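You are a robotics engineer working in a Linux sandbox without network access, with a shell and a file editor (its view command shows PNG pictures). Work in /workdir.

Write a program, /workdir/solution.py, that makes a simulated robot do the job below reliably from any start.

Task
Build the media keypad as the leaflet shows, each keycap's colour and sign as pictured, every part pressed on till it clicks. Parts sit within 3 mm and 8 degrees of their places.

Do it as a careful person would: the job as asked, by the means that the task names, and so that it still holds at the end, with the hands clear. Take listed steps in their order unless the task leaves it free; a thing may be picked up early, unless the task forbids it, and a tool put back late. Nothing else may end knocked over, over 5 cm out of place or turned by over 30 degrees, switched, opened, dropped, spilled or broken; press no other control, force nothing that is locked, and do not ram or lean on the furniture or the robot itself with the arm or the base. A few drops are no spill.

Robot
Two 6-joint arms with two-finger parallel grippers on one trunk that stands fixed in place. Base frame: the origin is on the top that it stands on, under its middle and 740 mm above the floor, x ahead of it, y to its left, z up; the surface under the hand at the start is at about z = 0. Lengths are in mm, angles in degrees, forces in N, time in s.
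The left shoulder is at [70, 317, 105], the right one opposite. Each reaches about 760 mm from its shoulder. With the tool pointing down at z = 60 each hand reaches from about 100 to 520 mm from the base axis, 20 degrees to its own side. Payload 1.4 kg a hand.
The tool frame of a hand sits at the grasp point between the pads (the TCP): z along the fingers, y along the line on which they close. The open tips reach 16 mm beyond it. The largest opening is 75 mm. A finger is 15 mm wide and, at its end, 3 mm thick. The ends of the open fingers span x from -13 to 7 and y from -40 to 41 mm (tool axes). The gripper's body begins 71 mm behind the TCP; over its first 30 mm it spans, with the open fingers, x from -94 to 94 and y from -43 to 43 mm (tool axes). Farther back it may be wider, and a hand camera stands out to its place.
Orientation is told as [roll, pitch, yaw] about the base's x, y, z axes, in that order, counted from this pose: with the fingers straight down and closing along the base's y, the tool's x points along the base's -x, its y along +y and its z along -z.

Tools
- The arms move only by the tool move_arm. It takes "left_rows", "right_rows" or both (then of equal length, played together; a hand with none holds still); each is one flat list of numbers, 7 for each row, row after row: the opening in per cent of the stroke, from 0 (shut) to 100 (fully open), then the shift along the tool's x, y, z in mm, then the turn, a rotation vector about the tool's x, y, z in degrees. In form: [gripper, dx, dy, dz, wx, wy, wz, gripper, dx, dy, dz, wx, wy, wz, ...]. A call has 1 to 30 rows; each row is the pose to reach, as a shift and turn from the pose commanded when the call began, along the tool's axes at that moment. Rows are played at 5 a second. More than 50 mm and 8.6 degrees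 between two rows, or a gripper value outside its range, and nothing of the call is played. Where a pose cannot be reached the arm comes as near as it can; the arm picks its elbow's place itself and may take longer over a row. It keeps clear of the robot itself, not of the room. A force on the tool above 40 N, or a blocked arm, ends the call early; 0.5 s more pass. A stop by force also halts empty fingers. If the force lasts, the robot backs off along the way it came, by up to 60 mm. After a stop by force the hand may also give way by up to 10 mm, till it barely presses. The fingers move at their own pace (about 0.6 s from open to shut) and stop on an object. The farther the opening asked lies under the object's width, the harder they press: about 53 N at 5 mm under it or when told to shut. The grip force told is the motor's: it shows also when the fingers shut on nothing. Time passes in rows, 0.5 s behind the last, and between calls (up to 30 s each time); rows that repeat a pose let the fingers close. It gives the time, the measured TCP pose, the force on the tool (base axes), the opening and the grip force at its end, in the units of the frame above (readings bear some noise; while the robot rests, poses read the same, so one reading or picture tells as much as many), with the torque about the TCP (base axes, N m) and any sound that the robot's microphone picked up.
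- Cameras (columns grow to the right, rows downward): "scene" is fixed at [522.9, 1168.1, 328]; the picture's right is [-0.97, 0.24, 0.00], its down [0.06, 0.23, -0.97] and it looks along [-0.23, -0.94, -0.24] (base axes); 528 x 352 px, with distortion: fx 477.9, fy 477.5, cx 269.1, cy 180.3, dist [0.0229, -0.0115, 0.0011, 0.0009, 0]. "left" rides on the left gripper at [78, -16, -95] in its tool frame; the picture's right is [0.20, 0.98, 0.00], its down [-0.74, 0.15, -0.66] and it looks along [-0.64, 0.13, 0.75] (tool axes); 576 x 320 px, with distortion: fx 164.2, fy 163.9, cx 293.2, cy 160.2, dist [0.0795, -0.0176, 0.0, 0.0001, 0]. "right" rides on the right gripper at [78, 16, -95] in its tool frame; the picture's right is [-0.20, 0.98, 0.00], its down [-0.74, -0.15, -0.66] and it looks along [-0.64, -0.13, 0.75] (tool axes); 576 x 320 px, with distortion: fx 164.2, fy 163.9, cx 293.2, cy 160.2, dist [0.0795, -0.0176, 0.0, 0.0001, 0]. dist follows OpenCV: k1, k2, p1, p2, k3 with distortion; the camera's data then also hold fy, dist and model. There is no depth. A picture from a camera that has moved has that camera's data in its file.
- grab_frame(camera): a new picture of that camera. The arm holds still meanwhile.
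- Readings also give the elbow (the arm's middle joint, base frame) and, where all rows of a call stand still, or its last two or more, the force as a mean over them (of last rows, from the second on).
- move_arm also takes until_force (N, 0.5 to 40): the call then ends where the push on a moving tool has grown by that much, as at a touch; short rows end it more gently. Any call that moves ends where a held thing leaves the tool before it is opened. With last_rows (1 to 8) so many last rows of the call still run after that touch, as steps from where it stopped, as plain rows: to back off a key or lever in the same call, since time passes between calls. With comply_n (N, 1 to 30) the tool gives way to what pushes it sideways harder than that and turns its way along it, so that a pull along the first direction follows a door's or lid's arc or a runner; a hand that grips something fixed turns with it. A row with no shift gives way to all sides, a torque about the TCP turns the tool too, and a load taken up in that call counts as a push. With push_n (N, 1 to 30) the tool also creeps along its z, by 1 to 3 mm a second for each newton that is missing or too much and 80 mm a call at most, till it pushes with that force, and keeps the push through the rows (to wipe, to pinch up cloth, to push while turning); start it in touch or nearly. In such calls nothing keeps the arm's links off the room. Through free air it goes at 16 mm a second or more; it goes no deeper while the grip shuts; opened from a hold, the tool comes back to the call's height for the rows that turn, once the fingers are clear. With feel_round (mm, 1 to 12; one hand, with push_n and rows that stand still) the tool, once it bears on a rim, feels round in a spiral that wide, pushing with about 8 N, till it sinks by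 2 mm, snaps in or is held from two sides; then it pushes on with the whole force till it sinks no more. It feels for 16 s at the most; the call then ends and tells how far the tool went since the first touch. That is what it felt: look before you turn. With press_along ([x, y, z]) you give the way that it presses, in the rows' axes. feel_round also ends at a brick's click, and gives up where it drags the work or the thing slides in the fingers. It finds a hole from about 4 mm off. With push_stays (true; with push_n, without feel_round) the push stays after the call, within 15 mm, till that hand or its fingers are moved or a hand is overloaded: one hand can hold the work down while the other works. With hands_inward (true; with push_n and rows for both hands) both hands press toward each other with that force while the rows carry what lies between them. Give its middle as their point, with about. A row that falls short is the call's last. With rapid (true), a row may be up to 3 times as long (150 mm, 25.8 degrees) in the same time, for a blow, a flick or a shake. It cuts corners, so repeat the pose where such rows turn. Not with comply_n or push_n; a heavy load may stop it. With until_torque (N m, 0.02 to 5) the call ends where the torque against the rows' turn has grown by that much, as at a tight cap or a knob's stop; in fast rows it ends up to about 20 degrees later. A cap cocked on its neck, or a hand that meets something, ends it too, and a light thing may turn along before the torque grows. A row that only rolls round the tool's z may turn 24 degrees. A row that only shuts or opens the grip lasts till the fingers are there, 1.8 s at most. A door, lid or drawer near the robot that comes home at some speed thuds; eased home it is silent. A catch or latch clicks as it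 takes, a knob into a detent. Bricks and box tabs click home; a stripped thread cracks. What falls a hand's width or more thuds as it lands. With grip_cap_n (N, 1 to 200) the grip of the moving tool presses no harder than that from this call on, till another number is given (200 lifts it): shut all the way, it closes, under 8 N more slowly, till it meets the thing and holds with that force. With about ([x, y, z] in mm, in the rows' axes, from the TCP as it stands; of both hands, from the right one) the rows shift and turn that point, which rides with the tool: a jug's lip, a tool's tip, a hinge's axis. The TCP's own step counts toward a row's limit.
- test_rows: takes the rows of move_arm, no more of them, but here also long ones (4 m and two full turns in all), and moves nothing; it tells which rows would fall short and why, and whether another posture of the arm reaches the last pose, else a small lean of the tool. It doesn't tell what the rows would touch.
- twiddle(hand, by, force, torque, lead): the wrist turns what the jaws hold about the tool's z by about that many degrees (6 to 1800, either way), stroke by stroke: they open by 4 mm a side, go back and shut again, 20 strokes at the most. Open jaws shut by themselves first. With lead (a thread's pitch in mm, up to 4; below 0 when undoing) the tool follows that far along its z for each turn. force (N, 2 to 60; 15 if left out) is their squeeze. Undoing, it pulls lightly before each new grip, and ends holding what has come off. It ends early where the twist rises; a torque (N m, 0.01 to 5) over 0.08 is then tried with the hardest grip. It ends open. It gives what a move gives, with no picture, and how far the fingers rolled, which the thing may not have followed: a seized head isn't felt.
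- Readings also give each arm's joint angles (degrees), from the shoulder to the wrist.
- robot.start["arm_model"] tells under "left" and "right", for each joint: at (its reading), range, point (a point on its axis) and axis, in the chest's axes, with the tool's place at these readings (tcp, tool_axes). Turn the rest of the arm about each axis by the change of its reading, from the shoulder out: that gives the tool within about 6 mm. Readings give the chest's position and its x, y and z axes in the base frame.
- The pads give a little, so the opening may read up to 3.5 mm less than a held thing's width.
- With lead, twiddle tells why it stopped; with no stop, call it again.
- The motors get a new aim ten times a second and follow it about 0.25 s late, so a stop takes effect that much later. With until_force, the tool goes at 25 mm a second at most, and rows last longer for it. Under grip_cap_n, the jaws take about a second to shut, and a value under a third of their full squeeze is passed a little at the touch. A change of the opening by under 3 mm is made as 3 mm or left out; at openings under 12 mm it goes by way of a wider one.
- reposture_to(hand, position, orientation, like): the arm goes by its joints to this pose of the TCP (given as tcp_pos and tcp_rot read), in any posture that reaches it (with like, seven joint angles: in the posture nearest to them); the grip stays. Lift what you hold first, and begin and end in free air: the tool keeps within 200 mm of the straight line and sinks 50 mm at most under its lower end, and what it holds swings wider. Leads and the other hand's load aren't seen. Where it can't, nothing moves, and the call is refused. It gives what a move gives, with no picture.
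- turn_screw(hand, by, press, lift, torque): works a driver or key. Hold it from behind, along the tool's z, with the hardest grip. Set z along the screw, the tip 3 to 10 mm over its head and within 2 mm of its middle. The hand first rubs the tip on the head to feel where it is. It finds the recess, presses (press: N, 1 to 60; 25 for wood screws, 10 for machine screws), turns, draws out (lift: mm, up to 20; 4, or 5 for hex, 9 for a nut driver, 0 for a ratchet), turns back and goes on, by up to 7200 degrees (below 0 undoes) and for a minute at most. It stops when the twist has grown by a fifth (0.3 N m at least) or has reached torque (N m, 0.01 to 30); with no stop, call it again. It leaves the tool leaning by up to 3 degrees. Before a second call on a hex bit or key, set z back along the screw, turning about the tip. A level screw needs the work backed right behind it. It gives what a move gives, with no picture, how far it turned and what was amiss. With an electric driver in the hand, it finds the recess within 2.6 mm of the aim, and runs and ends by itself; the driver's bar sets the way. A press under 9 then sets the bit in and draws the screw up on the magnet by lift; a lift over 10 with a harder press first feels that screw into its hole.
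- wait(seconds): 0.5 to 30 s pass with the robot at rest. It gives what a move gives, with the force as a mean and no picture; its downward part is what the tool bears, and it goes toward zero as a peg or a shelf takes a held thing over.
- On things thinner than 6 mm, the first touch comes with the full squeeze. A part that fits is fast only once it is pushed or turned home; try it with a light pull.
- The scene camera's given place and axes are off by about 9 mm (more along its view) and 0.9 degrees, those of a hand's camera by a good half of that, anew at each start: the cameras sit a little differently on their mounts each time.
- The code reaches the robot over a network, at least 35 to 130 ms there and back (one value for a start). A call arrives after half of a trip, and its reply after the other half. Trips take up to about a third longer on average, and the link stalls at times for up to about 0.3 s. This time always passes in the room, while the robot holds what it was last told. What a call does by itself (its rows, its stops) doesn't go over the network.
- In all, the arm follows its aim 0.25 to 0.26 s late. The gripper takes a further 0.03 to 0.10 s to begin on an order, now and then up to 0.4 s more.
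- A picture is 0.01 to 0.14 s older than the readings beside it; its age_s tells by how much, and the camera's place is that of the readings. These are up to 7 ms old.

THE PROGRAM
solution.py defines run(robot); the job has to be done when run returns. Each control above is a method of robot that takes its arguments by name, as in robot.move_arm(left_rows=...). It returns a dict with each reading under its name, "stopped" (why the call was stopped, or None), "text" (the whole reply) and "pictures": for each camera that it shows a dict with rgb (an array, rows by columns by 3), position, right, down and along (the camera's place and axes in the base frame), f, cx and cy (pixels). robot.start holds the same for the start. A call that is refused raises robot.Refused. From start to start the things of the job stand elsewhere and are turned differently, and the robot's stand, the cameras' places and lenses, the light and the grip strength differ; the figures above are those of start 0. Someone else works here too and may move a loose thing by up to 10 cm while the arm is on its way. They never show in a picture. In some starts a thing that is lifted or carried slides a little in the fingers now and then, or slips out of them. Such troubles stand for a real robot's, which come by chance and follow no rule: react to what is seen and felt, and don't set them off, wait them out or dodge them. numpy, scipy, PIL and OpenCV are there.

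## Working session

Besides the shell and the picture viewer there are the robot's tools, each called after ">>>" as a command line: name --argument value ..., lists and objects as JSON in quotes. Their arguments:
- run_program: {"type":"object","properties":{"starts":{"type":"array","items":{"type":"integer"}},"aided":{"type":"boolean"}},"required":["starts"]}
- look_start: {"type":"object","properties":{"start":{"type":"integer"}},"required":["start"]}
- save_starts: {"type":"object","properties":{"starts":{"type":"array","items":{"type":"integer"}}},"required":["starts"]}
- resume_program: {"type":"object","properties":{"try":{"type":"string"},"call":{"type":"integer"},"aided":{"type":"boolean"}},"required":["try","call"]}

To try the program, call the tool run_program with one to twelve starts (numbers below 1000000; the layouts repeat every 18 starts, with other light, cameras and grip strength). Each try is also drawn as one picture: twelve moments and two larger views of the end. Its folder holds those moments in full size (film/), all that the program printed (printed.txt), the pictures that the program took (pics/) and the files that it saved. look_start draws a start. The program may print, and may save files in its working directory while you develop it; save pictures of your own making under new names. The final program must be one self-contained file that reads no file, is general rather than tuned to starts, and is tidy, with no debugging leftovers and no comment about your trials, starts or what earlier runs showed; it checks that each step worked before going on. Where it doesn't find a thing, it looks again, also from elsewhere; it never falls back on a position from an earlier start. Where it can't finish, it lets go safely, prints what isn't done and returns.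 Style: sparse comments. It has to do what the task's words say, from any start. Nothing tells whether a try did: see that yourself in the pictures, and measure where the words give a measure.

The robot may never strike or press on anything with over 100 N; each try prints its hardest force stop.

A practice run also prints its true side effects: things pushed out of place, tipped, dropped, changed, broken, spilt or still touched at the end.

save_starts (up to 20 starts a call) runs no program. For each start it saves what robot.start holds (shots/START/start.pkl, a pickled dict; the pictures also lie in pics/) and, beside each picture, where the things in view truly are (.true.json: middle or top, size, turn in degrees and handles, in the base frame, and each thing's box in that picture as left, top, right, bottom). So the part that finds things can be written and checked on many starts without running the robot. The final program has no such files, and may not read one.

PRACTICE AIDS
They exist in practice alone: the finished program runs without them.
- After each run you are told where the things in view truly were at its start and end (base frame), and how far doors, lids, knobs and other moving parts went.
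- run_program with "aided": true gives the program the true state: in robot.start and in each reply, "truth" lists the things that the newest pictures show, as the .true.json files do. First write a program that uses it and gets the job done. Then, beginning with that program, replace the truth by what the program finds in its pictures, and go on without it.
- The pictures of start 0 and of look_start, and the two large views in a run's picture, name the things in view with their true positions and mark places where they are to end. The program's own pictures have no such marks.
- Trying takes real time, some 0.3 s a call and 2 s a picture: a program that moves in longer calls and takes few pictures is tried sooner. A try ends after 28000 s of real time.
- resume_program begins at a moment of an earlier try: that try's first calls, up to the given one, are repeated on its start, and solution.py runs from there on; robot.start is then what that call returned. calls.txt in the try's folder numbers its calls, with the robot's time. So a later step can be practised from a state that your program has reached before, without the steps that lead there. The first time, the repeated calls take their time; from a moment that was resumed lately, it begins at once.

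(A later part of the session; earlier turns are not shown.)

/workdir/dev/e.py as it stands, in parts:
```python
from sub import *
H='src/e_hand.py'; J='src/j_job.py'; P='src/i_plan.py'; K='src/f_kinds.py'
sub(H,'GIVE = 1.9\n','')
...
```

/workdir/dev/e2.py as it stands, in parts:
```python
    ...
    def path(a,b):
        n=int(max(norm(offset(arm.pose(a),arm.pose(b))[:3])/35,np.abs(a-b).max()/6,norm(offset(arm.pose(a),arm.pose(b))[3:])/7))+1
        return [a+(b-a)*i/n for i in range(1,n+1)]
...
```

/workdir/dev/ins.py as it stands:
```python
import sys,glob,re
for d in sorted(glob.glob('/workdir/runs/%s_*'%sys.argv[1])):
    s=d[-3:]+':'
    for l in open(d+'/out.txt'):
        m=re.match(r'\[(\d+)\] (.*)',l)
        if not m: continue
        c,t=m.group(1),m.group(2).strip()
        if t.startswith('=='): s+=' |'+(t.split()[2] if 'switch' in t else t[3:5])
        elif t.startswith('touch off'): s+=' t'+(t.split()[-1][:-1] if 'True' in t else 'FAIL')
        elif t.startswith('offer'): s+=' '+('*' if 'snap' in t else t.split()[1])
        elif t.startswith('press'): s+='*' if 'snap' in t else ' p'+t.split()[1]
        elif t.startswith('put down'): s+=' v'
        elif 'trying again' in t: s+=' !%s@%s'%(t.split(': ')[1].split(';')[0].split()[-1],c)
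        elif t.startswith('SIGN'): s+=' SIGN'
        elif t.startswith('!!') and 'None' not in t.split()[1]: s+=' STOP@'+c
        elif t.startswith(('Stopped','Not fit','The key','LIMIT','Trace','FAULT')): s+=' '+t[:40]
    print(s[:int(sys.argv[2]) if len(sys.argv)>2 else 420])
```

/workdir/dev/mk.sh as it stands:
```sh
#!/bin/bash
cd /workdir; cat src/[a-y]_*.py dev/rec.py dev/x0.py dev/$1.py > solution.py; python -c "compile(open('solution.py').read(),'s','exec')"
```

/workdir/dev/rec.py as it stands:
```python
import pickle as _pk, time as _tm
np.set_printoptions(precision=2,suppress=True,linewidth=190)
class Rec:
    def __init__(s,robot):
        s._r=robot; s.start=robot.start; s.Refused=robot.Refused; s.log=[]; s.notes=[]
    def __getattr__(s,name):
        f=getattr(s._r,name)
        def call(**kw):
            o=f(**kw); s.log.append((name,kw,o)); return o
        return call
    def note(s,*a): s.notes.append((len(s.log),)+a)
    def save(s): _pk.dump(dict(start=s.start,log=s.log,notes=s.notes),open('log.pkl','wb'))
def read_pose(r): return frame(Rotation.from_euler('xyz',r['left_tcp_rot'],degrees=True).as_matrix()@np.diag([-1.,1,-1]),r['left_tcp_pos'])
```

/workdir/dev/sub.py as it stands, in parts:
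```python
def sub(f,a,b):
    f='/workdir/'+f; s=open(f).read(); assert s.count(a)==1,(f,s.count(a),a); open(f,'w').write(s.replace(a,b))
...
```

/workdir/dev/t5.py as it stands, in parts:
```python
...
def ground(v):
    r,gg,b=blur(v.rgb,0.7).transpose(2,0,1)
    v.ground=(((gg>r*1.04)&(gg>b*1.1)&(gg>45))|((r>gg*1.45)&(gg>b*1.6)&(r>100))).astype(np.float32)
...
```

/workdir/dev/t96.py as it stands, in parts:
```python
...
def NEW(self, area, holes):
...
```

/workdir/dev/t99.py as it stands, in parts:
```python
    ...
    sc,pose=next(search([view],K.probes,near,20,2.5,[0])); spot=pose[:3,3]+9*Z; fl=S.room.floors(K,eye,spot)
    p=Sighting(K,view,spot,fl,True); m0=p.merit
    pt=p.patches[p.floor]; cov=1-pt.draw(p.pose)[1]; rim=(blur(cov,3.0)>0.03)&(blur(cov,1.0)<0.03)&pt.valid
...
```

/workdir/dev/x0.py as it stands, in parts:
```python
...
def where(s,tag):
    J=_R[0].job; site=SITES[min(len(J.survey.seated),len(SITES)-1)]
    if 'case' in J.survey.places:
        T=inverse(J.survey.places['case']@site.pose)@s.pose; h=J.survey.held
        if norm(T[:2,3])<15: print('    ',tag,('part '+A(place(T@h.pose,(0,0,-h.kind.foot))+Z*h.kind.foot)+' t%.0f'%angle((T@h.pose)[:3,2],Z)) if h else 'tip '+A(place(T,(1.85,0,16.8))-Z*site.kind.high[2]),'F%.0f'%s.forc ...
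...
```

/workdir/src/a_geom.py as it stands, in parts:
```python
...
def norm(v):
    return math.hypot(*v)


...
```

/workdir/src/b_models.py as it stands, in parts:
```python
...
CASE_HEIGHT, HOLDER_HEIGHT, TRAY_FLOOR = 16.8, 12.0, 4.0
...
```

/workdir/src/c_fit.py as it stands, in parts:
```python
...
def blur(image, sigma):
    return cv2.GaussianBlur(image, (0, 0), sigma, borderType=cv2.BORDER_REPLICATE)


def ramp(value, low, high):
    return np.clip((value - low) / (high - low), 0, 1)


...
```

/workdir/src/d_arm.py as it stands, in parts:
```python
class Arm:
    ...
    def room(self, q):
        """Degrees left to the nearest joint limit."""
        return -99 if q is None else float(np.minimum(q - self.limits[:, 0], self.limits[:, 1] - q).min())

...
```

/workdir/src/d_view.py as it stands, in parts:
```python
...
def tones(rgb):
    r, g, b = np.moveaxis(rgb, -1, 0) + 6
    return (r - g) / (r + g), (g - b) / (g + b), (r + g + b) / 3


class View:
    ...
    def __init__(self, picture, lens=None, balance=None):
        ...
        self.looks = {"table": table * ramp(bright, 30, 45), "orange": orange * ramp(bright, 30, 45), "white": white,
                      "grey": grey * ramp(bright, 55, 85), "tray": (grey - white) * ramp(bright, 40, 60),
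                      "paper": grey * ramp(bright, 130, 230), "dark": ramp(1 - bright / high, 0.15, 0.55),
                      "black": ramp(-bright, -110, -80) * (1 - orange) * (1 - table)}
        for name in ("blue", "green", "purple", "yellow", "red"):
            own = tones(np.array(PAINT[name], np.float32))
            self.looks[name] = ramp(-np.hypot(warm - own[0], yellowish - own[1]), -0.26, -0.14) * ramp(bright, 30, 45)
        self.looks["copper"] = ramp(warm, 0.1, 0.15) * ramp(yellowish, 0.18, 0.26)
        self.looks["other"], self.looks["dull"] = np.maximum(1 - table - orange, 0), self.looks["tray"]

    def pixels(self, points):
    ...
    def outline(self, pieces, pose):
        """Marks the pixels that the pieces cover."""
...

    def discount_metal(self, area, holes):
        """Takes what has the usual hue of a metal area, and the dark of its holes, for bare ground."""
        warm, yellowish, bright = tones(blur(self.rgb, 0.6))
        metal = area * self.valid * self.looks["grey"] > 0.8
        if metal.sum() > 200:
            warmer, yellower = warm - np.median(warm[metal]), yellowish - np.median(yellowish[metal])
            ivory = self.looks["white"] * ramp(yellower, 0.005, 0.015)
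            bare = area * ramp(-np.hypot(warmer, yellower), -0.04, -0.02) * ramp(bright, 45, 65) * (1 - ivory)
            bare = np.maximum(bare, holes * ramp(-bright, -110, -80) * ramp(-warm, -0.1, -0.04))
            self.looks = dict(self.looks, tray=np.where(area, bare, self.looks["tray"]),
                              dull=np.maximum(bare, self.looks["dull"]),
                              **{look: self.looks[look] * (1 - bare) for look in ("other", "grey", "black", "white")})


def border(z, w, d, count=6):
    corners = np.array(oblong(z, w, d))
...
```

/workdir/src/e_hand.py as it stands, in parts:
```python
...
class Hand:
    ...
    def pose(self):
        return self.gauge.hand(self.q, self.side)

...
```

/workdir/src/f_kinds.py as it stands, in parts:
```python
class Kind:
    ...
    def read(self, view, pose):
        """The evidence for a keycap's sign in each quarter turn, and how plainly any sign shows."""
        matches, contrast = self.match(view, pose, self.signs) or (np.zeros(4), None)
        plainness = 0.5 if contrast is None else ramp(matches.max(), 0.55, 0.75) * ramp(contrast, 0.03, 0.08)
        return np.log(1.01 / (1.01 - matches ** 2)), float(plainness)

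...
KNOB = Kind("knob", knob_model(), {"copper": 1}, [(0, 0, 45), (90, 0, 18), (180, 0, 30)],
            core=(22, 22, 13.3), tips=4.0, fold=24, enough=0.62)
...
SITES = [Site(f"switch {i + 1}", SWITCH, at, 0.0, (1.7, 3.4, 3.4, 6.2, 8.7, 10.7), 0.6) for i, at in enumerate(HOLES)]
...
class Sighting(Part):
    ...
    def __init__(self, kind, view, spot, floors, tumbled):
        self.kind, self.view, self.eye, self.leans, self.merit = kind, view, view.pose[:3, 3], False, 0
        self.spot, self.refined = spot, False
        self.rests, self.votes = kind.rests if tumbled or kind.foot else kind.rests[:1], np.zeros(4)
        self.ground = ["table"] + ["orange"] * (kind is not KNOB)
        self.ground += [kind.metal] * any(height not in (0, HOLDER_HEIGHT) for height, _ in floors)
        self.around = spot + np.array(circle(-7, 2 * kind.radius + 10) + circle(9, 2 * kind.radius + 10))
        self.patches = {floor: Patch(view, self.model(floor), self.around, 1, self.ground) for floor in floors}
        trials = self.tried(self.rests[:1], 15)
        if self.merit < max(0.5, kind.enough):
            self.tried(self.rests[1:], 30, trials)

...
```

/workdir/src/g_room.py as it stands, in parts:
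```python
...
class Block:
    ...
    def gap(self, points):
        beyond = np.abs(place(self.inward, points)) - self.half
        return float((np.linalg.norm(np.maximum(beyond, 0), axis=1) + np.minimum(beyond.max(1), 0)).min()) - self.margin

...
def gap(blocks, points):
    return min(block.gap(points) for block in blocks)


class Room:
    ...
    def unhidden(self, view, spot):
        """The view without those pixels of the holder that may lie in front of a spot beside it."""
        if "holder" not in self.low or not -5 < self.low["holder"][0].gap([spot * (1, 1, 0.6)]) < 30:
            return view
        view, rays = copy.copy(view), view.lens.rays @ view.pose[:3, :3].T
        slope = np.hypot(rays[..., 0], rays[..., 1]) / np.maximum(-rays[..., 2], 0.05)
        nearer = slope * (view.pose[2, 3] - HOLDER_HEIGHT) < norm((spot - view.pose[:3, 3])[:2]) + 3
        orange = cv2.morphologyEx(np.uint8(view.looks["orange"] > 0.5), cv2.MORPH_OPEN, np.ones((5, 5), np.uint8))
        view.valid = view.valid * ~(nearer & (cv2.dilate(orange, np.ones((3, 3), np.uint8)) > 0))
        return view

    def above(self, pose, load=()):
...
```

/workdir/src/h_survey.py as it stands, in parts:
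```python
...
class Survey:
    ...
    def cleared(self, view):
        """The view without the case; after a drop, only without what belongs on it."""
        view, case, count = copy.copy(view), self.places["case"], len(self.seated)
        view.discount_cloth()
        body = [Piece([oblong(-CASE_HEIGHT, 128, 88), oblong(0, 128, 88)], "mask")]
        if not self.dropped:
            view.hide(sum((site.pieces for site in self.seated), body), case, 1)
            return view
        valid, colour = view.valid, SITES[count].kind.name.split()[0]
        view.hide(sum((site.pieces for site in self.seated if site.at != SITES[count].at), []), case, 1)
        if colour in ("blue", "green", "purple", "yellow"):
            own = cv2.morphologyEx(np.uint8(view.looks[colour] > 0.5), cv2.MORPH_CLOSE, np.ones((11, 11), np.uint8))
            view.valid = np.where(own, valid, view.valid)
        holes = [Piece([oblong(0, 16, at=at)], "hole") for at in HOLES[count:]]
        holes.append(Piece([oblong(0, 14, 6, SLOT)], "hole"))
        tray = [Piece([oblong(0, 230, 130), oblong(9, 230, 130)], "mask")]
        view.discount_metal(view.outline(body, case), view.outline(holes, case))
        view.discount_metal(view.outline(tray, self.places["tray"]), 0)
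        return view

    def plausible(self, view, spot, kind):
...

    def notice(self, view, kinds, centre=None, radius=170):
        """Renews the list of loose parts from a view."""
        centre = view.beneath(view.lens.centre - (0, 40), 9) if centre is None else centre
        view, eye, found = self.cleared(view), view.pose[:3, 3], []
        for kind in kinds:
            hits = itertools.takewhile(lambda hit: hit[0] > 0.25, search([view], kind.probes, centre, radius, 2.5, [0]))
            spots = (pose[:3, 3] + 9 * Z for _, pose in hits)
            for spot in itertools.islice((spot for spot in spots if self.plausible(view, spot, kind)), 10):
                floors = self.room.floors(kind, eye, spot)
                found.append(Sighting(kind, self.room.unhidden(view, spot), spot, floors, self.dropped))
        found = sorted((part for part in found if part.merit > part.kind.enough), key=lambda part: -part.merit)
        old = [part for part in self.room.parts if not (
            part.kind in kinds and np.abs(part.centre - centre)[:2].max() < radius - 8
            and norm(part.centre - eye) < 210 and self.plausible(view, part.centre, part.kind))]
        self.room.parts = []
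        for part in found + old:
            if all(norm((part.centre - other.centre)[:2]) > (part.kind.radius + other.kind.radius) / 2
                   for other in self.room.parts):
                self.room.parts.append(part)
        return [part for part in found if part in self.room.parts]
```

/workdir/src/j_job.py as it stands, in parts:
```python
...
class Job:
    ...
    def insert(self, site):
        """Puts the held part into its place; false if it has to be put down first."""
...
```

View /workdir/dev/v.png

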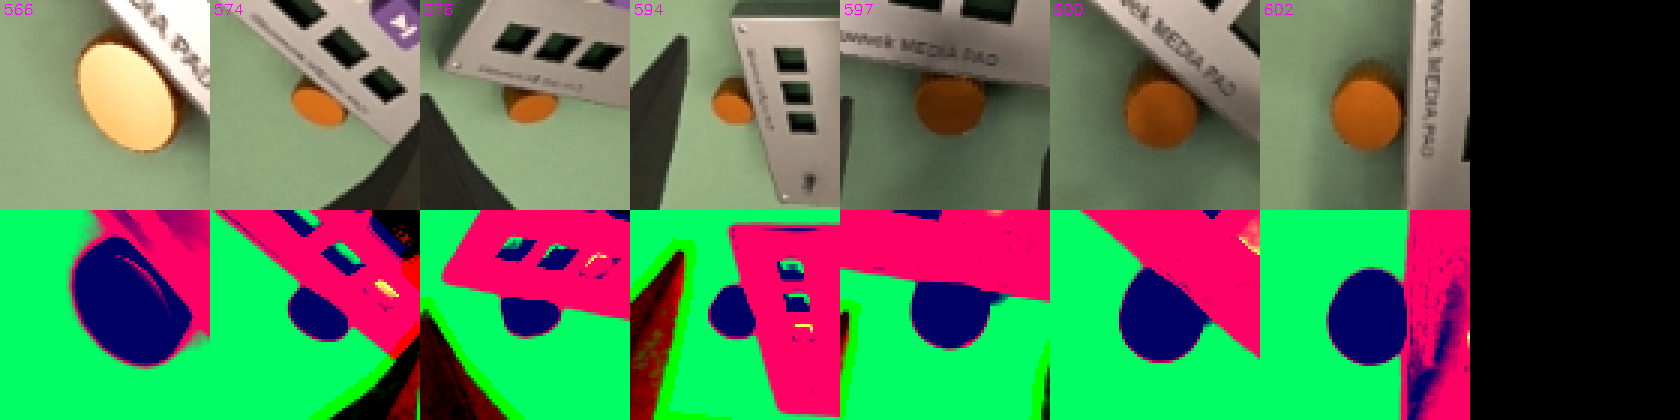

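```bash
cd /workdir; sed -n 150,175p src/c_fit.py; cat dev/t98.py; cat dev/t96.py; cat dev/f8.py; cat dev/f1.py
```

```text
            x, y, w, h = cv2.boundingRect(np.uint8(share > 0.01))
            if w:
                suits = cv2.copyMakeBorder(self.suits(name), *[reach] * 4, cv2.BORDER_CONSTANT)
                window = suits[y:y + h + 2 * reach, x:x + w + 2 * reach]
                scores += cv2.matchTemplate(window, share[y:y + h, x:x + w], cv2.TM_CCORR)
        return scores.max(), (np.array(np.unravel_index(scores.argmax(), scores.shape)[::-1]) - reach) * self.scale

    def merit(self, pose):
        """How well the model's colours suit, less what stands out around it."""
        covered = 1 - self.draw(pose)[1]
        rim = (blur(covered, 3.0) > 0.03) & (blur(covered, 1.0) < 0.03) & self.valid
        area = (covered * (0.3 + 0.7 * self.valid)).sum() + 5
        return self.slide(pose, 0)[0] / area - (1 - self.bare)[rim].sum() / (rim.sum() + 1)

    def equations(self, pose, soft):
        misfit, weight, drawn, depth, clear = self.compare(pose)
        error = (misfit ** 2).sum(2) / soft ** 2
        self.cost = float((weight * np.log1p(np.minimum(error, 8))).sum() + self.strain / soft ** 2)
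        self.area = float(self.inside.sum())
        gu, gv = (cv2.Sobel(drawn, cv2.CV_32F, a, 1 - a, ksize=1, scale=0.5) for a in (1, 0))
        use = (clear < 0.98) & (weight > 0) & ((gu ** 2 + gv ** 2).sum(2) > 4)
        rays, near = self.rays[use], np.clip(depth[use], 1e-3, 0.05)[:, None]
        R, p = self.view.pose[:3, :3], self.view.pose[:3, 3]
        arm = (rays / near) @ R.T + p - pose[:3, 3]
        rates = []
        for axis in (0, 1):
from lib import *
import re
ims=[]
for run,i in [('042_start270',13),('042_start273',13),('042_start277',13),('042_start284',13),('044_start290',13),('044_start296',13),('044_start292',13),('044_start294',8),('042_start284',11)]:
    t=open(f'/workdir/runs/{run}/out.txt').read(); blk=re.split(r'\] == ',t)[1:][i]
    m=re.search(r'\[(\d+)\]   examine \[([-\d. ]+)\][^\n]*\n\[\d+\]   grasp',blk); K=SITES[i].kind; near=np.array(m.group(2).split(),float); D=V.load(run)
    col=[]
    for dr in (False,True):
        J,v=state(run,int(m.group(1)),D); S=J.survey; S.dropped=dr; view=S.cleared(v); eye=v.pose[:3,3]
        sc,pose=next(search([view],K.probes,near,15,2.5,[0])); spot=pose[:3,3]+9*Z
        p=Sighting(K,view,spot,S.room.floors(K,eye,spot),dr); m0=p.merit
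        pt=p.patches[p.floor]; cov=1-pt.draw(p.pose)[1]; rim=(blur(cov,3.0)>0.03)&(blur(cov,1.0)<0.03)&pt.valid
        own=pt.slide(p.pose,0)[0]/((cov*(0.3+0.7*pt.valid)).sum()+5); rm=(1-pt.bare)[rim].sum()/(rim.sum()+1)
        p.refine(); print(run,K.name,dr,'hit %.2f'%sc,'plaus',S.plausible(view,spot,K),'merit %.2f own %.2f rim %.2f refined %.2f'%(m0,own,rm,p.merit),'tilt %d'%angle(p.pose[:3,2],Z))
        u=view.pixels(spot).astype(int); sl=np.s_[max(u[1]-30,0):u[1]+30,max(u[0]-30,0):u[0]+30]
        col+=[view.rgb[sl]]*(not dr)+[np.dstack([view.looks['tray'][sl]*255]*3)]
    ims.append(cv2.resize(np.vstack(col).clip(0,255).astype(np.uint8),None,fx=3,fy=3,interpolation=0))
V.sheet(ims,9)
from lib import *
import re,multiprocessing as mp
K=[k for k in KINDS if k.name.startswith('white')][0]
OLD=View.discount_metal
def NEW(self, area, holes):
    warm, yellowish, bright = tones(blur(self.rgb, 0.6))
    metal = area * self.valid * self.looks["grey"] > 0.8
    if metal.sum() > 200:
        warm_by, yellow_by = warm - np.median(warm[metal]), yellowish - np.median(yellowish[metal])
        ivory = self.looks["white"] * ramp(yellow_by, 0.005, 0.015)
        bare = np.maximum(area * ramp(-np.hypot(warm_by, yellow_by), -0.04, -0.02) * ramp(bright, 45, 65) * (1 - ivory),
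                          holes * ramp(-bright, -110, -80) * ramp(-warm, -0.1, -0.04))
        self.looks = dict(self.looks, tray=np.where(area, bare, self.looks["tray"]),
                          **{look: self.looks[look] * (1 - bare) for look in ("other", "grey", "black", "white")})
def job(a):
    run,c,near,mode=a; out=[]; D=V.load(run)
    for f in (OLD,NEW):
        View.discount_metal=f
        J,v=state(run,c,D); S=J.survey; S.dropped=True; S.room.parts=[]
        if mode=='true':
            S.seated=SITES[:11]; ps=[p for p in S.notice(v,[K],near,55)]; p=min(ps,key=lambda p:norm(p.centre-near),default=None)
            out.append('%.2f/%.2f'%(p.merit,p.refine().merit) if p and norm((p.centre-near)[:2])<20 else '   -     ')
            out.append('+%d'%sum(norm((q.centre-near)[:2])>20 for q in ps))
        else:
            ps=S.notice(v,[K]); out.append('%d(%d)'%(len(ps),sum(p.refine().merit>0.08 for p in ps)))
    return run[4:],c,mode,out
A=[('044_start291',c,np.array([155,117,12.]),'true') for c in (630,635,639,644,717,720)]
A+=[('044_start291',c,None,'false') for c in (624,626,649,651,655,657,661,663,665,667,669,673)]
for d in sorted(glob.glob('/workdir/runs/038_*')+glob.glob('/workdir/runs/04[24]_*')):
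    run=d.split('/')[-1]
    if not os.path.exists(d+'/out.txt'): continue
    t=open(d+'/out.txt').read()
    m=re.search(r'== white.*?\[(\d+)\]   examine \[([-\d. ]+)\] y(-?\d+) t0[^\n]*fl\(4.0[^\n]*\n\[\d+\]   grasp',t,re.S)
    if m: A.append((run,int(m.group(1)),np.array(m.group(2).split(),float),'true'))
if __name__=='__main__':
  with mp.Pool(4) as P:
    for r in P.imap(job,A): print(*r[:3],*r[3])
_rng=np.random.default_rng(); _done=set()
_caps=[CAPS[5],CAPS[int(_rng.integers(5))]]
SITES[:]=SITES[:2]+[Site(k.name,k,at,6.6,(1.0,1.9,5.5,3.7,11.5,13.5),0.8) for k,at in zip(_caps,HOLES)]+SITES[12:]
_ins=Job.insert; _rows=Hand.rows; _arm=[False]
def ins(s,site):
    if site.name not in _done and s.survey.held.sure and s.planner.insertion(site,s.survey.held.pose) is not None: _done.add(site.name); _arm[0]=True
    return _ins(s,site)
Job.insert=ins
def rows(h,poses):
    r=_rows(h,poses); n=len(r)//7
    if _arm[0] and n>=5:
        _arm[0]=False; k=int(_rng.integers(0,n-1)); print('DROP in row',k,'of',n)
        r+=r[-7:]*5
        for i in range(k,k+2): r[7*i]=(h.width+14)/0.75
    return r
Hand.rows=rows
def work(job): job.work()
def work(job): job.work()
```

```bash
cd /workdir; cp -r src dev/src_049; python - <<'E'
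import sys; sys.path.insert(0,'dev')
from sub import sub
sub('src/g_room.py','''        """The view without those pixels of the holder that may lie in front of a spot beside it."""
        if "holder" not in self.low or not -5 < self.low["holder"][0].gap([spot * (1, 1, 0.6)]) < 30:
            return view
        view, rays = copy.copy(view), view.lens.rays @ view.pose[:3, :3].T
        slope = np.hypot(rays[..., 0], rays[..., 1]) / np.maximum(-rays[..., 2], 0.05)
        nearer = slope * (view.pose[2, 3] - HOLDER_HEIGHT) < norm((spot - view.pose[:3, 3])[:2]) + 3
        orange = cv2.morphologyEx(np.uint8(view.looks["orange"] > 0.5), cv2.MORPH_OPEN, np.ones((5, 5), np.uint8))
        view.valid = view.valid * ~(nearer & (cv2.dilate(orange, np.ones((3, 3), np.uint8)) > 0))
        return view
''','''        """The view without those pixels of the holder or the case that may lie in front of a spot beside it."""
        for name, look, height in (("holder", "orange", HOLDER_HEIGHT), ("case", "case", CASE_HEIGHT)):
            if name in self.low and -5 < self.low[name][0].gap([spot * (1, 1, 0.6)]) < 30:
                view, rays = copy.copy(view), view.lens.rays @ view.pose[:3, :3].T
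                slope = np.hypot(rays[..., 0], rays[..., 1]) / np.maximum(-rays[..., 2], 0.05)
                nearer = slope * (view.pose[2, 3] - height) < norm((spot - view.pose[:3, 3])[:2]) + 3
                own = cv2.morphologyEx(np.uint8(view.looks[look] > 0.5), cv2.MORPH_OPEN, np.ones((5, 5), np.uint8))
                view.valid = view.valid * ~(nearer & (cv2.dilate(own, np.ones((3, 3), np.uint8)) > 0))
        return view
''')
sub('src/d_view.py','''        self.looks["other"], self.looks["dull"] = np.maximum(1 - table - orange, 0), self.looks["tray"]
''','''        self.looks.update(other=np.maximum(1 - table - orange, 0), dull=self.looks["tray"], case=0 * table)
''')
sub('src/d_view.py','''    def discount_metal(self, area, holes):
        """Takes what has the usual hue of a metal area, and the dark of its holes, for bare ground."""
        warm, yellowish, bright = tones(blur(self.rgb, 0.6))
        metal = area * self.valid * self.looks["grey"] > 0.8
        if metal.sum() > 200:
            warmer, yellower = warm - np.median(warm[metal]), yellowish - np.median(yellowish[metal])
            ivory = self.looks["white"] * ramp(yellower, 0.005, 0.015)
            bare = area * ramp(-np.hypot(warmer, yellower), -0.04, -0.02) * ramp(bright, 45, 65) * (1 - ivory)
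            bare = np.maximum(bare, holes * ramp(-bright, -110, -80) * ramp(-warm, -0.1, -0.04))
            self.looks = dict(self.looks, tray=np.where(area, bare, self.looks["tray"]),
                              dull=np.maximum(bare, self.looks["dull"]),
                              **{look: self.looks[look] * (1 - bare) for look in ("other", "grey", "black", "white")})
''','''    def discount_metal(self, area, holes):
        """Takes what has the usual hue of a metal area, and the dark of its holes, for bare ground, and gives it."""
        warm, yellowish, bright = tones(blur(self.rgb, 0.6))
        metal = area * self.valid * self.looks["grey"] > 0.8
        if metal.sum() <= 200:
            return 0 * bright
        warmer, yellower = warm - np.median(warm[metal]), yellowish - np.median(yellowish[metal])
        ivory = self.looks["white"] * ramp(yellower, 0.005, 0.015)
        bare = area * ramp(-np.hypot(warmer, yellower), -0.04, -0.02) * ramp(bright, 45, 65) * (1 - ivory)
        bare = np.maximum(bare, holes * ramp(-bright, -110, -80) * ramp(-warm, -0.1, -0.04))
        self.looks = dict(self.looks, tray=np.where(area, bare, self.looks["tray"]),
                          dull=np.maximum(bare, self.looks["dull"]),
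                          **{look: self.looks[look] * (1 - bare) for look in ("other", "grey", "black", "white")})
        return bare
''')
sub('src/h_survey.py','''        view.discount_metal(view.outline(body, case), view.outline(holes, case))
        view.discount_metal(view.outline(tray, self.places["tray"]), 0)
        return view
''','''        plate = view.discount_metal(view.outline(body, case), view.outline(holes, case))
        view.discount_metal(view.outline(tray, self.places["tray"]), 0)
        view.looks["case"] = plate
        return view
''')
sub('src/f_kinds.py','''["table"] + ["orange"] * (kind is not KNOB)''','''["table", "case"] + ["orange"] * (kind is not KNOB)''')
E
sed -i 's/p=Sighting(K,view,spot,fl,True)/p=Sighting(K,S.room.unhidden(view,spot),spot,fl,True)/' dev/t99.py; python dev/t99.py; python dev/t98.py
```

```text
566 hit 0.39 plaus True [(0, False)] (0, False) merit -0.12 own 0.07 rim 0.19 refined -0.20 tilt 0
574 hit 1.00 plaus True [(0, False), (16.8, False)] (0, False) merit 0.56 own 0.63 rim 0.07 refined 0.76 tilt 0
576 hit 1.00 plaus True [(0, False), (16.8, False)] (16.8, False) merit 0.64 own 0.64 rim 0.00 refined 0.65 tilt 0
594 hit 1.00 plaus True [(0, False), (16.8, False)] (0, False) merit 0.77 own 0.77 rim 0.00 refined 0.79 tilt 0
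597 hit 1.00 plaus True [(0, False)] (0, False) merit 0.72 own 0.80 rim 0.07 refined 0.74 tilt 0
600 hit 1.00 plaus True [(0, False)] (0, False) merit 0.75 own 0.80 rim 0.05 refined 0.75 tilt 0
602 hit 1.00 plaus True [(0, False)] (0, False) merit 0.79 own 0.88 rim 0.09 refined 0.79 tilt 0
042_start270 knob False hit 1.00 plaus True merit 0.72 own 0.85 rim 0.13 refined 0.77 tilt 0
042_start270 knob True hit 1.00 plaus True merit 0.73 own 0.85 rim 0.12 refined 0.77 tilt 0
042_start273 knob False hit 1.00 plaus True merit 0.91 own 0.97 rim 0.05 refined 0.89 tilt 0
042_start273 knob True hit 1.00 plaus True merit 0.91 own 0.97 rim 0.05 refined 0.89 tilt 0
042_start277 knob False hit 1.00 plaus True merit 0.78 own 0.92 rim 0.15 refined 0.76 tilt 0
042_start277 knob True hit 1.00 plaus True merit 0.78 own 0.92 rim 0.15 refined 0.76 tilt 0
042_start284 knob False hit 1.00 plaus True merit 0.74 own 0.90 rim 0.17 refined 0.76 tilt 0
042_start284 knob True hit 1.00 plaus True merit 0.74 own 0.90 rim 0.17 refined 0.76 tilt 0
044_start290 knob False hit 1.00 plaus True merit 0.79 own 0.93 rim 0.14 refined 0.81 tilt 0
044_start290 knob True hit 1.00 plaus True merit 0.79 own 0.93 rim 0.14 refined 0.81 tilt 0
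044_start296 knob False hit 1.00 plaus True merit 0.64 own 0.86 rim 0.22 refined 0.69 tilt 0
044_start296 knob True hit 1.00 plaus True merit 0.64 own 0.86 rim 0.22 refined 0.69 tilt 0
044_start292 knob False hit 1.00 plaus True merit 0.80 own 0.91 rim 0.12 refined 0.78 tilt 0
044_start292 knob True hit 1.00 plaus True merit 0.80 own 0.91 rim 0.12 refined 0.78 tilt 0
044_start294 purple keycap False hit 0.87 plaus True merit 0.37 own 0.61 rim 0.24 refined 0.38 tilt 0
044_start294 purple keycap True hit 0.87 plaus True merit 0.37 own 0.61 rim 0.24 refined 0.38 tilt 0
042_start284 white keycap False hit 0.83 plaus True merit 0.54 own 0.60 rim 0.06 refined 0.53 tilt 0
042_start284 white keycap True hit 0.65 plaus True merit 0.19 own 0.39 rim 0.20 refined 0.17 tilt 0
```

```bash
cd /workdir; python - <<'E'
import sys,re; sys.path.insert(0,'dev')
from sub import sub
sub('src/h_survey.py','''        found = sorted((part for part in found if part.merit > part.kind.enough), key=lambda part: -part.merit)
''','''        found = sorted(filter(self.convincing, found), key=lambda part: -part.merit)
''')
sub('src/h_survey.py','''    def notice(self, view, kinds''','''    def convincing(self, part):
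        """The knob has to match less well where neither a loose keycap nor the holder could pass for it."""
        alone = len(self.seated) == len(SITES) - 1 and self.room.low["holder"][0].gap([part.centre]) > 15
        return part.merit > part.kind.enough - 0.17 * alone

    def notice(self, view, kinds''')
s=open('dev/t96.py').read()
a=s.index('def NEW'); b=s.index('def job')
new='''def NEW(self, area, holes):
        warm, yellowish, bright = tones(blur(self.rgb, 0.6))
        metal = area * self.valid * self.looks["grey"] > 0.8
        if metal.sum() <= 200:
            return 0 * bright
        warmer, yellower = warm - np.median(warm[metal]), yellowish - np.median(yellowish[metal])
        ivory = self.looks["white"] * (ramp(yellower, 0.005, 0.015) if np.ndim(holes) else 1)
        bare = area * ramp(-np.hypot(warmer, yellower), -0.04, -0.02) * ramp(bright, 45, 65) * (1 - ivory)
        bare = np.maximum(bare, holes * ramp(-bright, -110, -80) * ramp(-warm, -0.1, -0.04))
        self.looks = dict(self.looks, tray=np.where(area, bare, self.looks["tray"]),
                          dull=np.maximum(bare, self.looks["dull"]),
                          **{look: self.looks[look] * (1 - bare) for look in ("other", "grey", "black", "white")})
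        return bare
'''
open('dev/t96.py','w').write(s[:a]+new+s[b:])
E
time python dev/t96.py
```

```text
start291 630 true    -      +0    -      +0
start291 635 true 0.53/0.27 +0 0.53/0.27 +1
start291 639 true 0.52/0.14 +0 0.53/0.14 +1
start291 644 true 0.49/0.30 +0 0.49/0.30 +1
start291 717 true 0.60/0.21 +0 0.56/0.19 +1
start291 720 true 0.55/0.19 +0 0.55/0.21 +0
start291 624 false 1(0) 1(0)
start291 626 false 1(0) 1(0)
start291 649 false 1(1) 1(1)
start291 651 false 1(1) 1(1)
start291 655 false 1(1) 1(1)
start291 657 false 1(1) 1(1)
start291 661 false 0(0) 0(0)
start291 663 false 0(0) 0(0)
start291 665 false 1(1) 1(1)
start291 667 false 0(0) 0(0)
start291 669 false 0(0) 0(0)
start291 673 false 0(0) 0(0)
start256 583 true 0.72/0.66 +0 0.72/0.66 +0
start257 600 true 0.73/0.70 +0 0.73/0.71 +1
start260 505 true 0.62/0.63 +0 0.77/0.79 +0
start261 531 true 0.63/0.53 +0 0.63/0.52 +2
start262 517 true 0.77/0.74 +0 0.77/0.74 +1
start263 630 true 0.72/0.67 +0 0.72/0.67 +1
start266 551 true 0.71/0.66 +0 0.71/0.66 +1
start270 609 true 0.68/0.61 +0 0.70/0.63 +2
start271 545 true 0.73/0.70 +0 0.73/0.70 +0
start273 577 true 0.42/0.40 +0 0.59/0.60 +0
start276 543 true 0.64/0.60 +1 0.64/0.60 +2
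start277 553 true 0.68/0.69 +0 0.75/0.76 +0
start282 578 true 0.52/0.50 +0 0.59/0.57 +0
start284 584 true    -      +0 0.43/0.47 +1
start269 590 true 0.68/0.64 +0 0.68/0.64 +1
start290 581 true 0.83/0.80 +0 0.83/0.80 +0
start291 608 true 0.76/0.77 +0 0.79/0.78 +1
start292 604 true 0.71/0.66 +0 0.71/0.66 +1
start293 564 true 0.68/0.63 +0 0.68/0.63 +2
start294 552 true 0.81/0.82 +0 0.81/0.82 +3
start295 522 true 0.74/0.69 +0 0.81/0.78 +0
start296 566 true 0.82/0.81 +0 0.83/0.83 +0
real	1m32.645s
user	2m55.648s
sys	0m3.940s
```

```bash
cd /workdir; python dev/ins.py 049 900; cat dev/o.sh; grep -n "== " runs/049_start300/out.txt
```

```text
297: |1 !out@37 !was@43 t-1.0 0.9* |2 !out@91 !was@97 v t-0.9 0.8* |wh v !was@195 !out@213 !was@217 v !something@253 !it@277 !was@300 !was@312 !was@318 !was@327 !was@333 !was@342 v t-0.9 * |re !out@412 !was@416 v t-0.6 3.5 * |di !out@524 !was@528 v t0.0 * |kn !out@593 !was@597 t0.1 * The keypad is built.
298: |1 !out@30 !was@36 t-0.4 0.4* |2 !out@89 !was@95 t-0.2 0.9* |wh !out@156 !was@162 v v !something@226 !was@241 !was@251 v t-1.0 * |pu !out@321 !was@325 t-0.8 1.2 1.0* |di v !out@446 !was@450 !was@461 v v t-0.1 * |kn !out@564 !was@570 !was@604 !was@638 !was@672 !was@710 !was@744 !was@778 !was@812 !was@846 !was@880 !was@914 !was@948 !was@982 !was@1016 !was@1050 Stopped: the knob could not be fitted. Not fitted: knob
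299: |1 !out@32 !was@38 t-1.7 2.0* |2 !out@90 !was@94 v t-2.0 3.2* |wh !was@169 !was@187 !out@205 !was@211 t0.3 * |bl v !out@287 !was@293 t-1.7 * |di !out@339 !was@345 t-1.7 * |kn !out@392 !was@398 v v t-1.6 * The keypad is built.
300: |1 !out@44 !was@52 t0.0 0.7* |2 v !out@135 !was@143 tFAIL tFAIL tFAIL v tFAIL tFAIL tFAIL v v t0.2 1.2* |wh !was@346 !was@356 !was@371 !out@386 !was@393 v t-0.4 * |bl !out@467 !was@474 t-0.7 * |di v !out@565 !was@572 !was@590 v t0.9 * |kn !out@666 !was@670 t-2.1 * The keypad is built.
301: |1 !out@38 !was@44 t-0.3 2.9* |2 v !out@124 !was@130 v !way@149 v t-1.1 0.6* |wh !out@212 !was@216 v t-0.7 * |ye !out@283 !was@287 v t-1.1 * |di !out@378 !was@382 t0.2 * |kn !out@438 !was@444 t-1.7 * The keypad is built.
302: |1 v !out@56 !was@60 t1.1 1.2* |2 !out@112 !was@116 v t0.2 1.1* |wh v !was@214 !out@229 !was@233 t-0.3 * |ye !out@285 !was@289 v t-0.4 * |di v !out@397 !was@401 v v t0.5 * |kn !out@486 !was@492 t-1.6 * The keypad is built.
#!/bin/bash
# o.sh RUN [from] [to] : log lines between calls
awk -F'[][]' -v a=${2:-16} -v b=${3:-9999} '$2>=a && $2<=b' /workdir/runs/$1/out.txt | grep -v "${V:-track\|hold step\|eased}" | cut -c1-${W:-135}
12:[23] == switch 1 t 45 cpu 25
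55:[95] == switch 2 t 206 cpu 76
158:[326] == white keycap t 569 cpu 147
220:[452] == blue keycap t 876 cpu 269
251:[532] == display t 1054 cpu 340
310:[651] == knob t 1280 cpu 407
```

```bash
cd /workdir; W=170 bash dev/o.sh 049_start300 135 326; cat src/i_plan.py | sed -n 1,201p
```

```text
[135] switch 2: it slipped out; trying again
[137]   examine None key sw[372 340 19] y47 t0; key sw[387 327 22] y-70 t99;
[139]   examine None key sw[372 340 19] y47 t0; key sw[387 327 22] y-70 t99;
[143] found holder [493 469 -132]
[143] switch 2: it is not where it was; trying again
[147]   examine [511.9 400.9 8.2] y66 t0 m0.64 fl(0, False) lean0 moved 2.6 key sw[513 398 8] y64 t0;
[151]   examine [511.3 400.6 8.1] y-26 t0 m0.66 fl(0, False) lean0 moved 0.6 key sw[513 398 8] y64 t0;
[151]   grasp c2.7 p14 sk0 o22 cov22 drop 4.2 r462
[155]   feel 0.7 F7
[158]   grip err [-0.3 -0.8 0.2] dz -0.1
[172]      unsettled part [-0.4 -9.6 17.4] t0 F9
[173]   touch off False [0.0 0.0 0.0]
[185]      unsettled part [1.4 -7.7 19.6] t0 F12
[186]   touch off False [0.0 0.0 0.0]
[198]      unsettled part [-0.6 -9.8 17.5] t0 F7
[199]   touch off False [0.0 0.0 0.0]
[199]   put down at [320 450] tilt hand 14 part 0
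[203]   feel 0.2 F8
[215]   examine [319.3 451.5 8.2] y32 t0 m0.71 fl(0, False) lean0 moved 1.6 key sw[323 448 8] y118 t0;
[215]   grasp c0.4 p0 sk0 o25 cov28 drop 5.7 r302
[218]   feel 0.3 F7
[220]   grip err [0.3 -0.1 0.2] dz -0.2
[234]      unsettled part [-1.1 -11.2 14.2] t3 F6
[235]   touch off False [0.0 0.0 0.0]
[247]      unsettled part [-0.5 -8.9 18.9] t0 F14
[248]   touch off False [0.0 0.0 0.0]
[260]      unsettled part [-1.7 -10.3 13.4] t1 F3
[261]      sink part [-1.9 -10.3 13.0] t1 F4
[262]   touch off False [0.0 0.0 0.0]
[262]   put down at [320 450] tilt hand 0 part 0
[266]   feel -0.3 F6
[278]   examine [391.6 338.2 25.0] y93 t78 m0.31 fl(16.8, False) lean0 moved 0.8 key sw[372 340 19] y46 t0; key sw[394 335 25] y24 t90;
[278]   grasp c8.9 p-7 sk0 o25 cov25 drop 5.2 r335
[280]      settled tip [-1.0 10.0 9.9] F1
[281]   feel -0.2 F5
[282]      settled tip [1.4 11.6 -2.9] F-1
[282]   grip err [-2.4 0.1 -1.4] dz 1.1
[285]   put down at [272 511] tilt hand 45 part 28
[288]   feel 2.7 F7
[294]   examine [275.9 506.9 8.1] y106 t0 m0.69 fl(0, False) lean0 moved 5.5 key sw[279 501 8] y-76 t0;
[294]   grasp c0.4 p0 sk0 o25 cov28 drop 5.6 r300
[297]   feel 1.2 F6
[301]   grip err [-0.3 -1.0 0.2] dz -0.2
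[308]      settled part [0.2 -8.8 8.4] t0 F1
[309]      sink part [-0.1 -8.9 6.1] t1 F3
[310]      sink part [0.1 -8.8 6.0] t1 F4
[311]   touch off True [-0.1 0.0 0.2]
[315]      settled part [0.1 0.2 8.3] t0 F-1
[316]      sink part [0.1 0.1 0.9] t1 F4
[316]   offer 1.2 
[321]      settled tip [1.3 1.6 5.8] F0
[322]      sink tip [0.8 1.1 1.1] F3
[322]   feel 0.7 F3
[323]    !! None snap F [0.8 -1.2 13.7] w 0.0
[323]      push 20 tip [0.4 2.3 -1.4] F14
[325]   press True snap
[326] == white keycap t 569 cpu 147
def hand_frame(closing, pitch):
    """The hand's attitude that closes along a direction, pitched away from its camera."""
    down = unit(closing * closing[2] - Z)
    return frame(np.c_[cross(closing, down), closing, down]) @ spin(0, -pitch, 0)


PITCHES = (0, 7, -7, 14, -14, 21, -21, 28, -28, 34, -34, 40, 45, 50)
UPS = np.array([hand_frame(Y, pitch)[2, :3] for pitch in PITCHES[:-1]])


class Held:
    """A part between the fingers: its pose in the hand, and whether that is known well."""

    def __init__(self, kind, pose, sure=True, votes=0):
        self.kind, self.pose, self.sure, self.votes, self.baulked = kind, pose, sure, votes, False

    def reread(self, view):
        """Reads a keycap's sign again; true if it now seems to point another way."""
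        if not self.kind.marks:
            return False
        votes = self.votes + self.kind.read(view, view.hand @ self.pose)[0]
        self.votes, self.pose = np.roll(votes, -votes.argmax()), self.pose @ spin(0, 0, 90 * votes.argmax())
        return votes.argmax() > 0


class Grasp:
    def __init__(self, kind, core, faces, closing, pitch, aside):
        self.kind, self.core, self.faces, self.pitch = kind, core, faces, pitch
        self.width, self.skew = faces[1], angle(closing, core[:3, 1])
        attitude = hand_frame(closing, pitch)
        deeper = max(abs(pitch) / 20, abs(pitch) / 7 - 2)
        point = core[:3, 3] + Z * (kind.tips - faces[2] / 2 - deeper) + cross(closing, -Z) * aside
        self.pose = shift(*point) @ attitude @ shift(-1.85 - 6 * np.clip(pitch / 30, -1, 1), 0, -16)
        self.align = np.r_[0, 0, 0, swing(core[:3, 1], closing)]

    def held(self, hand, pose):
        """The part's pose in the hand once the fingers have squared and centred it."""
        core = inverse(pose) @ self.core
        squared_core = inverse(hand) @ pose @ core
        squared_core = nudge(squared_core, np.r_[0, -squared_core[1, 3], 0, swing(squared_core[:3, 1], Y)])
        return squared_core @ inverse(core)

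    def cover(self):
        """The area of a gripped face that lies on a pad."""
        length, _, height = self.faces
        x, _, z = place(inverse(self.pose) @ self.core, FACE * (length, 0, height)).T
        return length * height * float(((z < 15.5) & (x < 7.5) & (x > z - 20)).mean())


FACE = box_points((-0.45, 0, -0.44), (0.45, 0, 0.44), (10, 1, 8))


class Planner:
    """Chooses grasps, ways into the case, and places to put a part down for a better grasp."""

    def __init__(self, survey):
        self.survey, self.room, self.hand = survey, survey.room, survey.hand
        self.failed, self.left = [], []

    def insertion(self, site, held):
        """The seated part's pose in the case that suits the hand best, or None."""
        if place(inverse(held), TIPS)[:, 2].min() < -3.2 or site.kind is SWITCH and held[0, 2] > 0.18:
            return None
        options, load, case = [], [place(held, site.kind.model.corners)], self.survey.places["case"]
        for a in range(0, 360, 360 // site.kind.fold):
            way = site.pose @ spin(0, 0, a) @ inverse(held)
            pose, bare = case @ way, case @ shift(*site.bare - site.pose[:3, 3]) @ way
            if (angle(way[:3, 2], -Z) < 18 and (abs(way[1, 1]) > 0.9 or site.at not in HOLES)
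                    and self.room.reaches(pose, self.room.above(pose, load), self.room.above(bare, load))):
                options.append((abs(self.hand.joints(pose)[5]), a))
        return site.pose @ spin(0, 0, min(options)[1]) if options else None

    def candidates(self, kind, pose, exact):
        round_part = kind.fold > 4
        for a in range(0, 360, 15 if round_part else 90):
            core = pose @ spin(0, 0, a) @ shift(0, 0, kind.core[2] / 2)
            faces, axis = np.array(kind.core)[[1, 0, 2] if a % 180 == 90 else [0, 1, 2]], core[:3, 1]
            slope = 90 - angle(axis, Z)
            twists = (0,) if exact or round_part and pose[2, 2] > 0.8 else (0, 14, -14, 27, -27)
            for twist, rise in itertools.product(twists, {slope} if exact else {slope, 0, 10, -10}):
                closing = turn(Z * (heading(axis) + twist)) @ turn(-Y * rise) @ X
                if abs(rise) < 32 and angle(closing, axis) < 30:
                    for pitch, aside in itertools.product(PITCHES, (0,) if exact else (0, 4, -4)):
                        grasp = Grasp(kind, core, faces, closing, pitch, aside)
                        grasp.inside = grasp.held(grasp.pose, pose)
                        left = math.degrees(math.acos(min((UPS @ grasp.inside[:3, :3] @ kind.home).max(), 1)))
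                        grasp.direct = grasp.skew < 3 and not aside and angle(grasp.inside[:3, 2], -Z) < 15.5
                        grasp.cost = (grasp.skew / 7 + abs(pitch) / 25 + abs(rise) / 8 + abs(aside) / 3
                                      + max(left - 10, 0) / 8 + 6 * (not grasp.direct))
                        yield grasp

    def weigh(self, grasp, site, pose, blocks):
        """Adds what the surroundings cost, lifting the grasp clear of them."""
        if not self.room.reaches(grasp.pose, self.room.above(grasp.pose)):
            return math.inf
        corners = place(inverse(grasp.pose) @ pose, grasp.kind.model.corners)
        nominal, options = grasp.pose, []
        for spare, aside, extra in ((4.5, 2.5, 0), (3, 1.8, 1.5), (2.2, 1.0, 4)):
            opening = 2 * (np.abs(corners[:, 1]).max() + spare)
            points = place(nominal, np.vstack([fingers_at(opening, (opening + grasp.width) / 2, grasp.width), BODY]))
            room = self.room.headroom(blocks, points, aside)
            lift = max(0.5 - room, 0)
            grasp.pose = shift(0, 0, lift) @ nominal
            cover = grasp.cover()
            edgy = self.room.headroom(blocks, place(nominal, fingers_at(opening)), -1) > room + 1
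            if cover > 1.5:
                cost = extra + max(22 - cover, 0) / 5 + 8 / cover + 2 * edgy
                options.append((cost, spare, opening, lift, None if edgy else room + lift))
        if not options:
            return math.inf
        cost, grasp.spare, grasp.opening, lift, grasp.drop = min(options, key=lambda option: option[0])
        grasp.pose = shift(0, 0, lift) @ nominal
        if grasp.direct and self.insertion(site, grasp.held(grasp.pose, pose)) is None:
            cost += 6
        steps = [offset(grasp.pose, other) for other in self.failed]
        cost += 3 * sum(norm(step[:2]) < 12 and norm(step[3:]) < 12 for step in steps)
        q = self.hand.joints(grasp.pose)
        return grasp.cost + cost + max(12 - self.hand.arm.room(q), 0) / 8 + max(STRAIGHT + 10 - q[2], 0) / 15

    def grasp(self, site, pose, part=None, exact=False, like=None):
        """The best grasp of a part lying at a pose, or None."""
        blocks, queue = self.room.blocks(pose[:3, 3], part), []
        for number, grasp in enumerate(self.candidates(site.kind, pose, exact)):
            grasp.cost += 0 if like is None else min(norm(offset(grasp.pose, like.pose)[3:]) / 10, 2)
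            heapq.heappush(queue, (grasp.cost, number, False, grasp))
        while queue and queue[0][0] < math.inf:
            _, number, weighed, grasp = heapq.heappop(queue)
            if not weighed:
                grasp.cost = self.weigh(grasp, site, pose, blocks)
                heapq.heappush(queue, (grasp.cost, number, True, grasp))
            elif self.hand.clears(grasp.pose):
                return grasp
        return None

    def stroke(self, part):
        """Where the shut hand, leant far outward, sets down behind a distant part and draws it to."""
        spot, blocks = part.centre * (1, 1, 0), self.room.blocks(part.centre, part)
        if norm(spot - self.room.arm.root) < 620:
            return None, None
        facing = shift(*spot) @ spin(0, 0, heading(spot - self.room.arm.root))
        points = np.vstack([fingers_at(0), box_points((-94, -43, -101), (94, 43, -71), (9, 2, 2))])
        for way, behind, swerve, lean, yaw in itertools.product(
                (80, 60, 40), (1.3, 0.7), (0, 30, -30), range(35, 61, 5), (90, -90)):
            path = [facing @ spin(0, 0, swerve) @ shift(x, 0, 0) for x in np.linspace(0, -way, 6)]
            beyond = facing[:3, :3] @ turn(Z * swerve) @ X * behind * part.kind.radius
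            attitude = frame(facing[:3, :3]) @ spin(0, -lean, 0) @ spin(0, 0, yaw) @ DOWN @ shift(-1.85, 0, -16.8)
            poses = [shift(*step[:3, 3] + beyond) @ attitude for step in path]
            if (all(block.gap([step[:3, 3] for step in path]) > 1.5 * part.kind.radius for block in blocks)
                    and all(self.room.headroom(blocks, place(pose, points), 4) > -3 for pose in poses)
                    and self.room.reaches(poses[0], raised(poses[0], 28), self.room.above(poses[-1]))):
                return poses[0], poses[-1]
        return None, None

    def spots(self):
        """Free places on the table, the roomiest first."""
        root, options = self.room.arm.root, []
        green = 5 * cv2.distanceTransform(np.pad(np.uint8(self.survey.green > 0.5), (0, 1)), cv2.DIST_L2, 5)
        for reach, towards in itertools.product(range(220, 420, 20), range(-55, 70, 5)):
            spot = root + turn(Z * towards) @ X * reach
            free = min(gap(self.room.blocks(spot) + list(self.room.tall.values()), [spot + 2 * Z]), 60,
                       green[max(int(spot[0] / 5), 0), max(int(spot[1] / 5), 0)])
            if free > 25:
                tried = sum(norm((pose[:3, 3] - spot)[:2]) < 40 for pose in self.failed)
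                way = norm(spot - self.hand.pose[:3, 3])
                options.append((abs(reach - 310) / 8 + way / 40 + 20 * tried - free, spot))
        chosen = []
        for _, spot in sorted(options, key=lambda option: option[0]):
            if all(norm(spot - other) > 60 for other in chosen):
                chosen.append(spot)
        return chosen[:5]

    def put_down(self, site, held):
        """The hand's pose that leaves the part on the table as handy as can be."""
        kind, options = held.kind, []
        corners = place(held.pose, kind.model.corners)
        points = np.vstack([corners, fingers_at(self.hand.width, self.hand.width + 10)])
        for rank, spot in enumerate(self.spots()):
            blocks = self.room.blocks(spot)
            for yaw in (0, 30, -30, 60, -60, 90, -90):
                closing = turn(Z * (heading(spot - self.room.arm.root) + yaw)) @ Y
                attitudes = [hand_frame(closing, pitch) for pitch in PITCHES[:-1]]
                tried = 0
                for attitude in sorted(attitudes, key=lambda T: angle((T @ held.pose)[:3, :3] @ kind.home, Z)):
                    middle = kind.centre(attitude @ held.pose)
                    pose = shift(*(spot - middle)[:2], -place(attitude, points)[:, 2].min()) @ attitude
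                    rest, doubt = kind.settled(pose @ held.pose)
                    if (tried < 2 and doubt < 1 and self.room.headroom(blocks, place(pose, BODY), 8) > 8
                            and self.room.headroom(blocks, place(pose, points), 8) > -0.1
                            and self.room.reaches(pose, self.room.above(pose, [corners]))):
                        tried += 1
                        after = self.grasp(site, rest, exact=True)
                        again = sum(norm(offset(pose, other)[3:]) < 20 for other in self.left)
                        cost = rank + 5 * doubt + abs(yaw) / 60 + 2 * again + (after.cost if after else 30)
                        options.append((cost, pose, rest))
            if options and min(option[0] for option in options) < rank + 5:
                break
        if not options:
            raise Stuck("no free place to put a part down")
        return min(options, key=lambda option: option[0])[1:]
```

```bash
cd /workdir; bash dev/mk.sh f8
```

```text
(no output)
```

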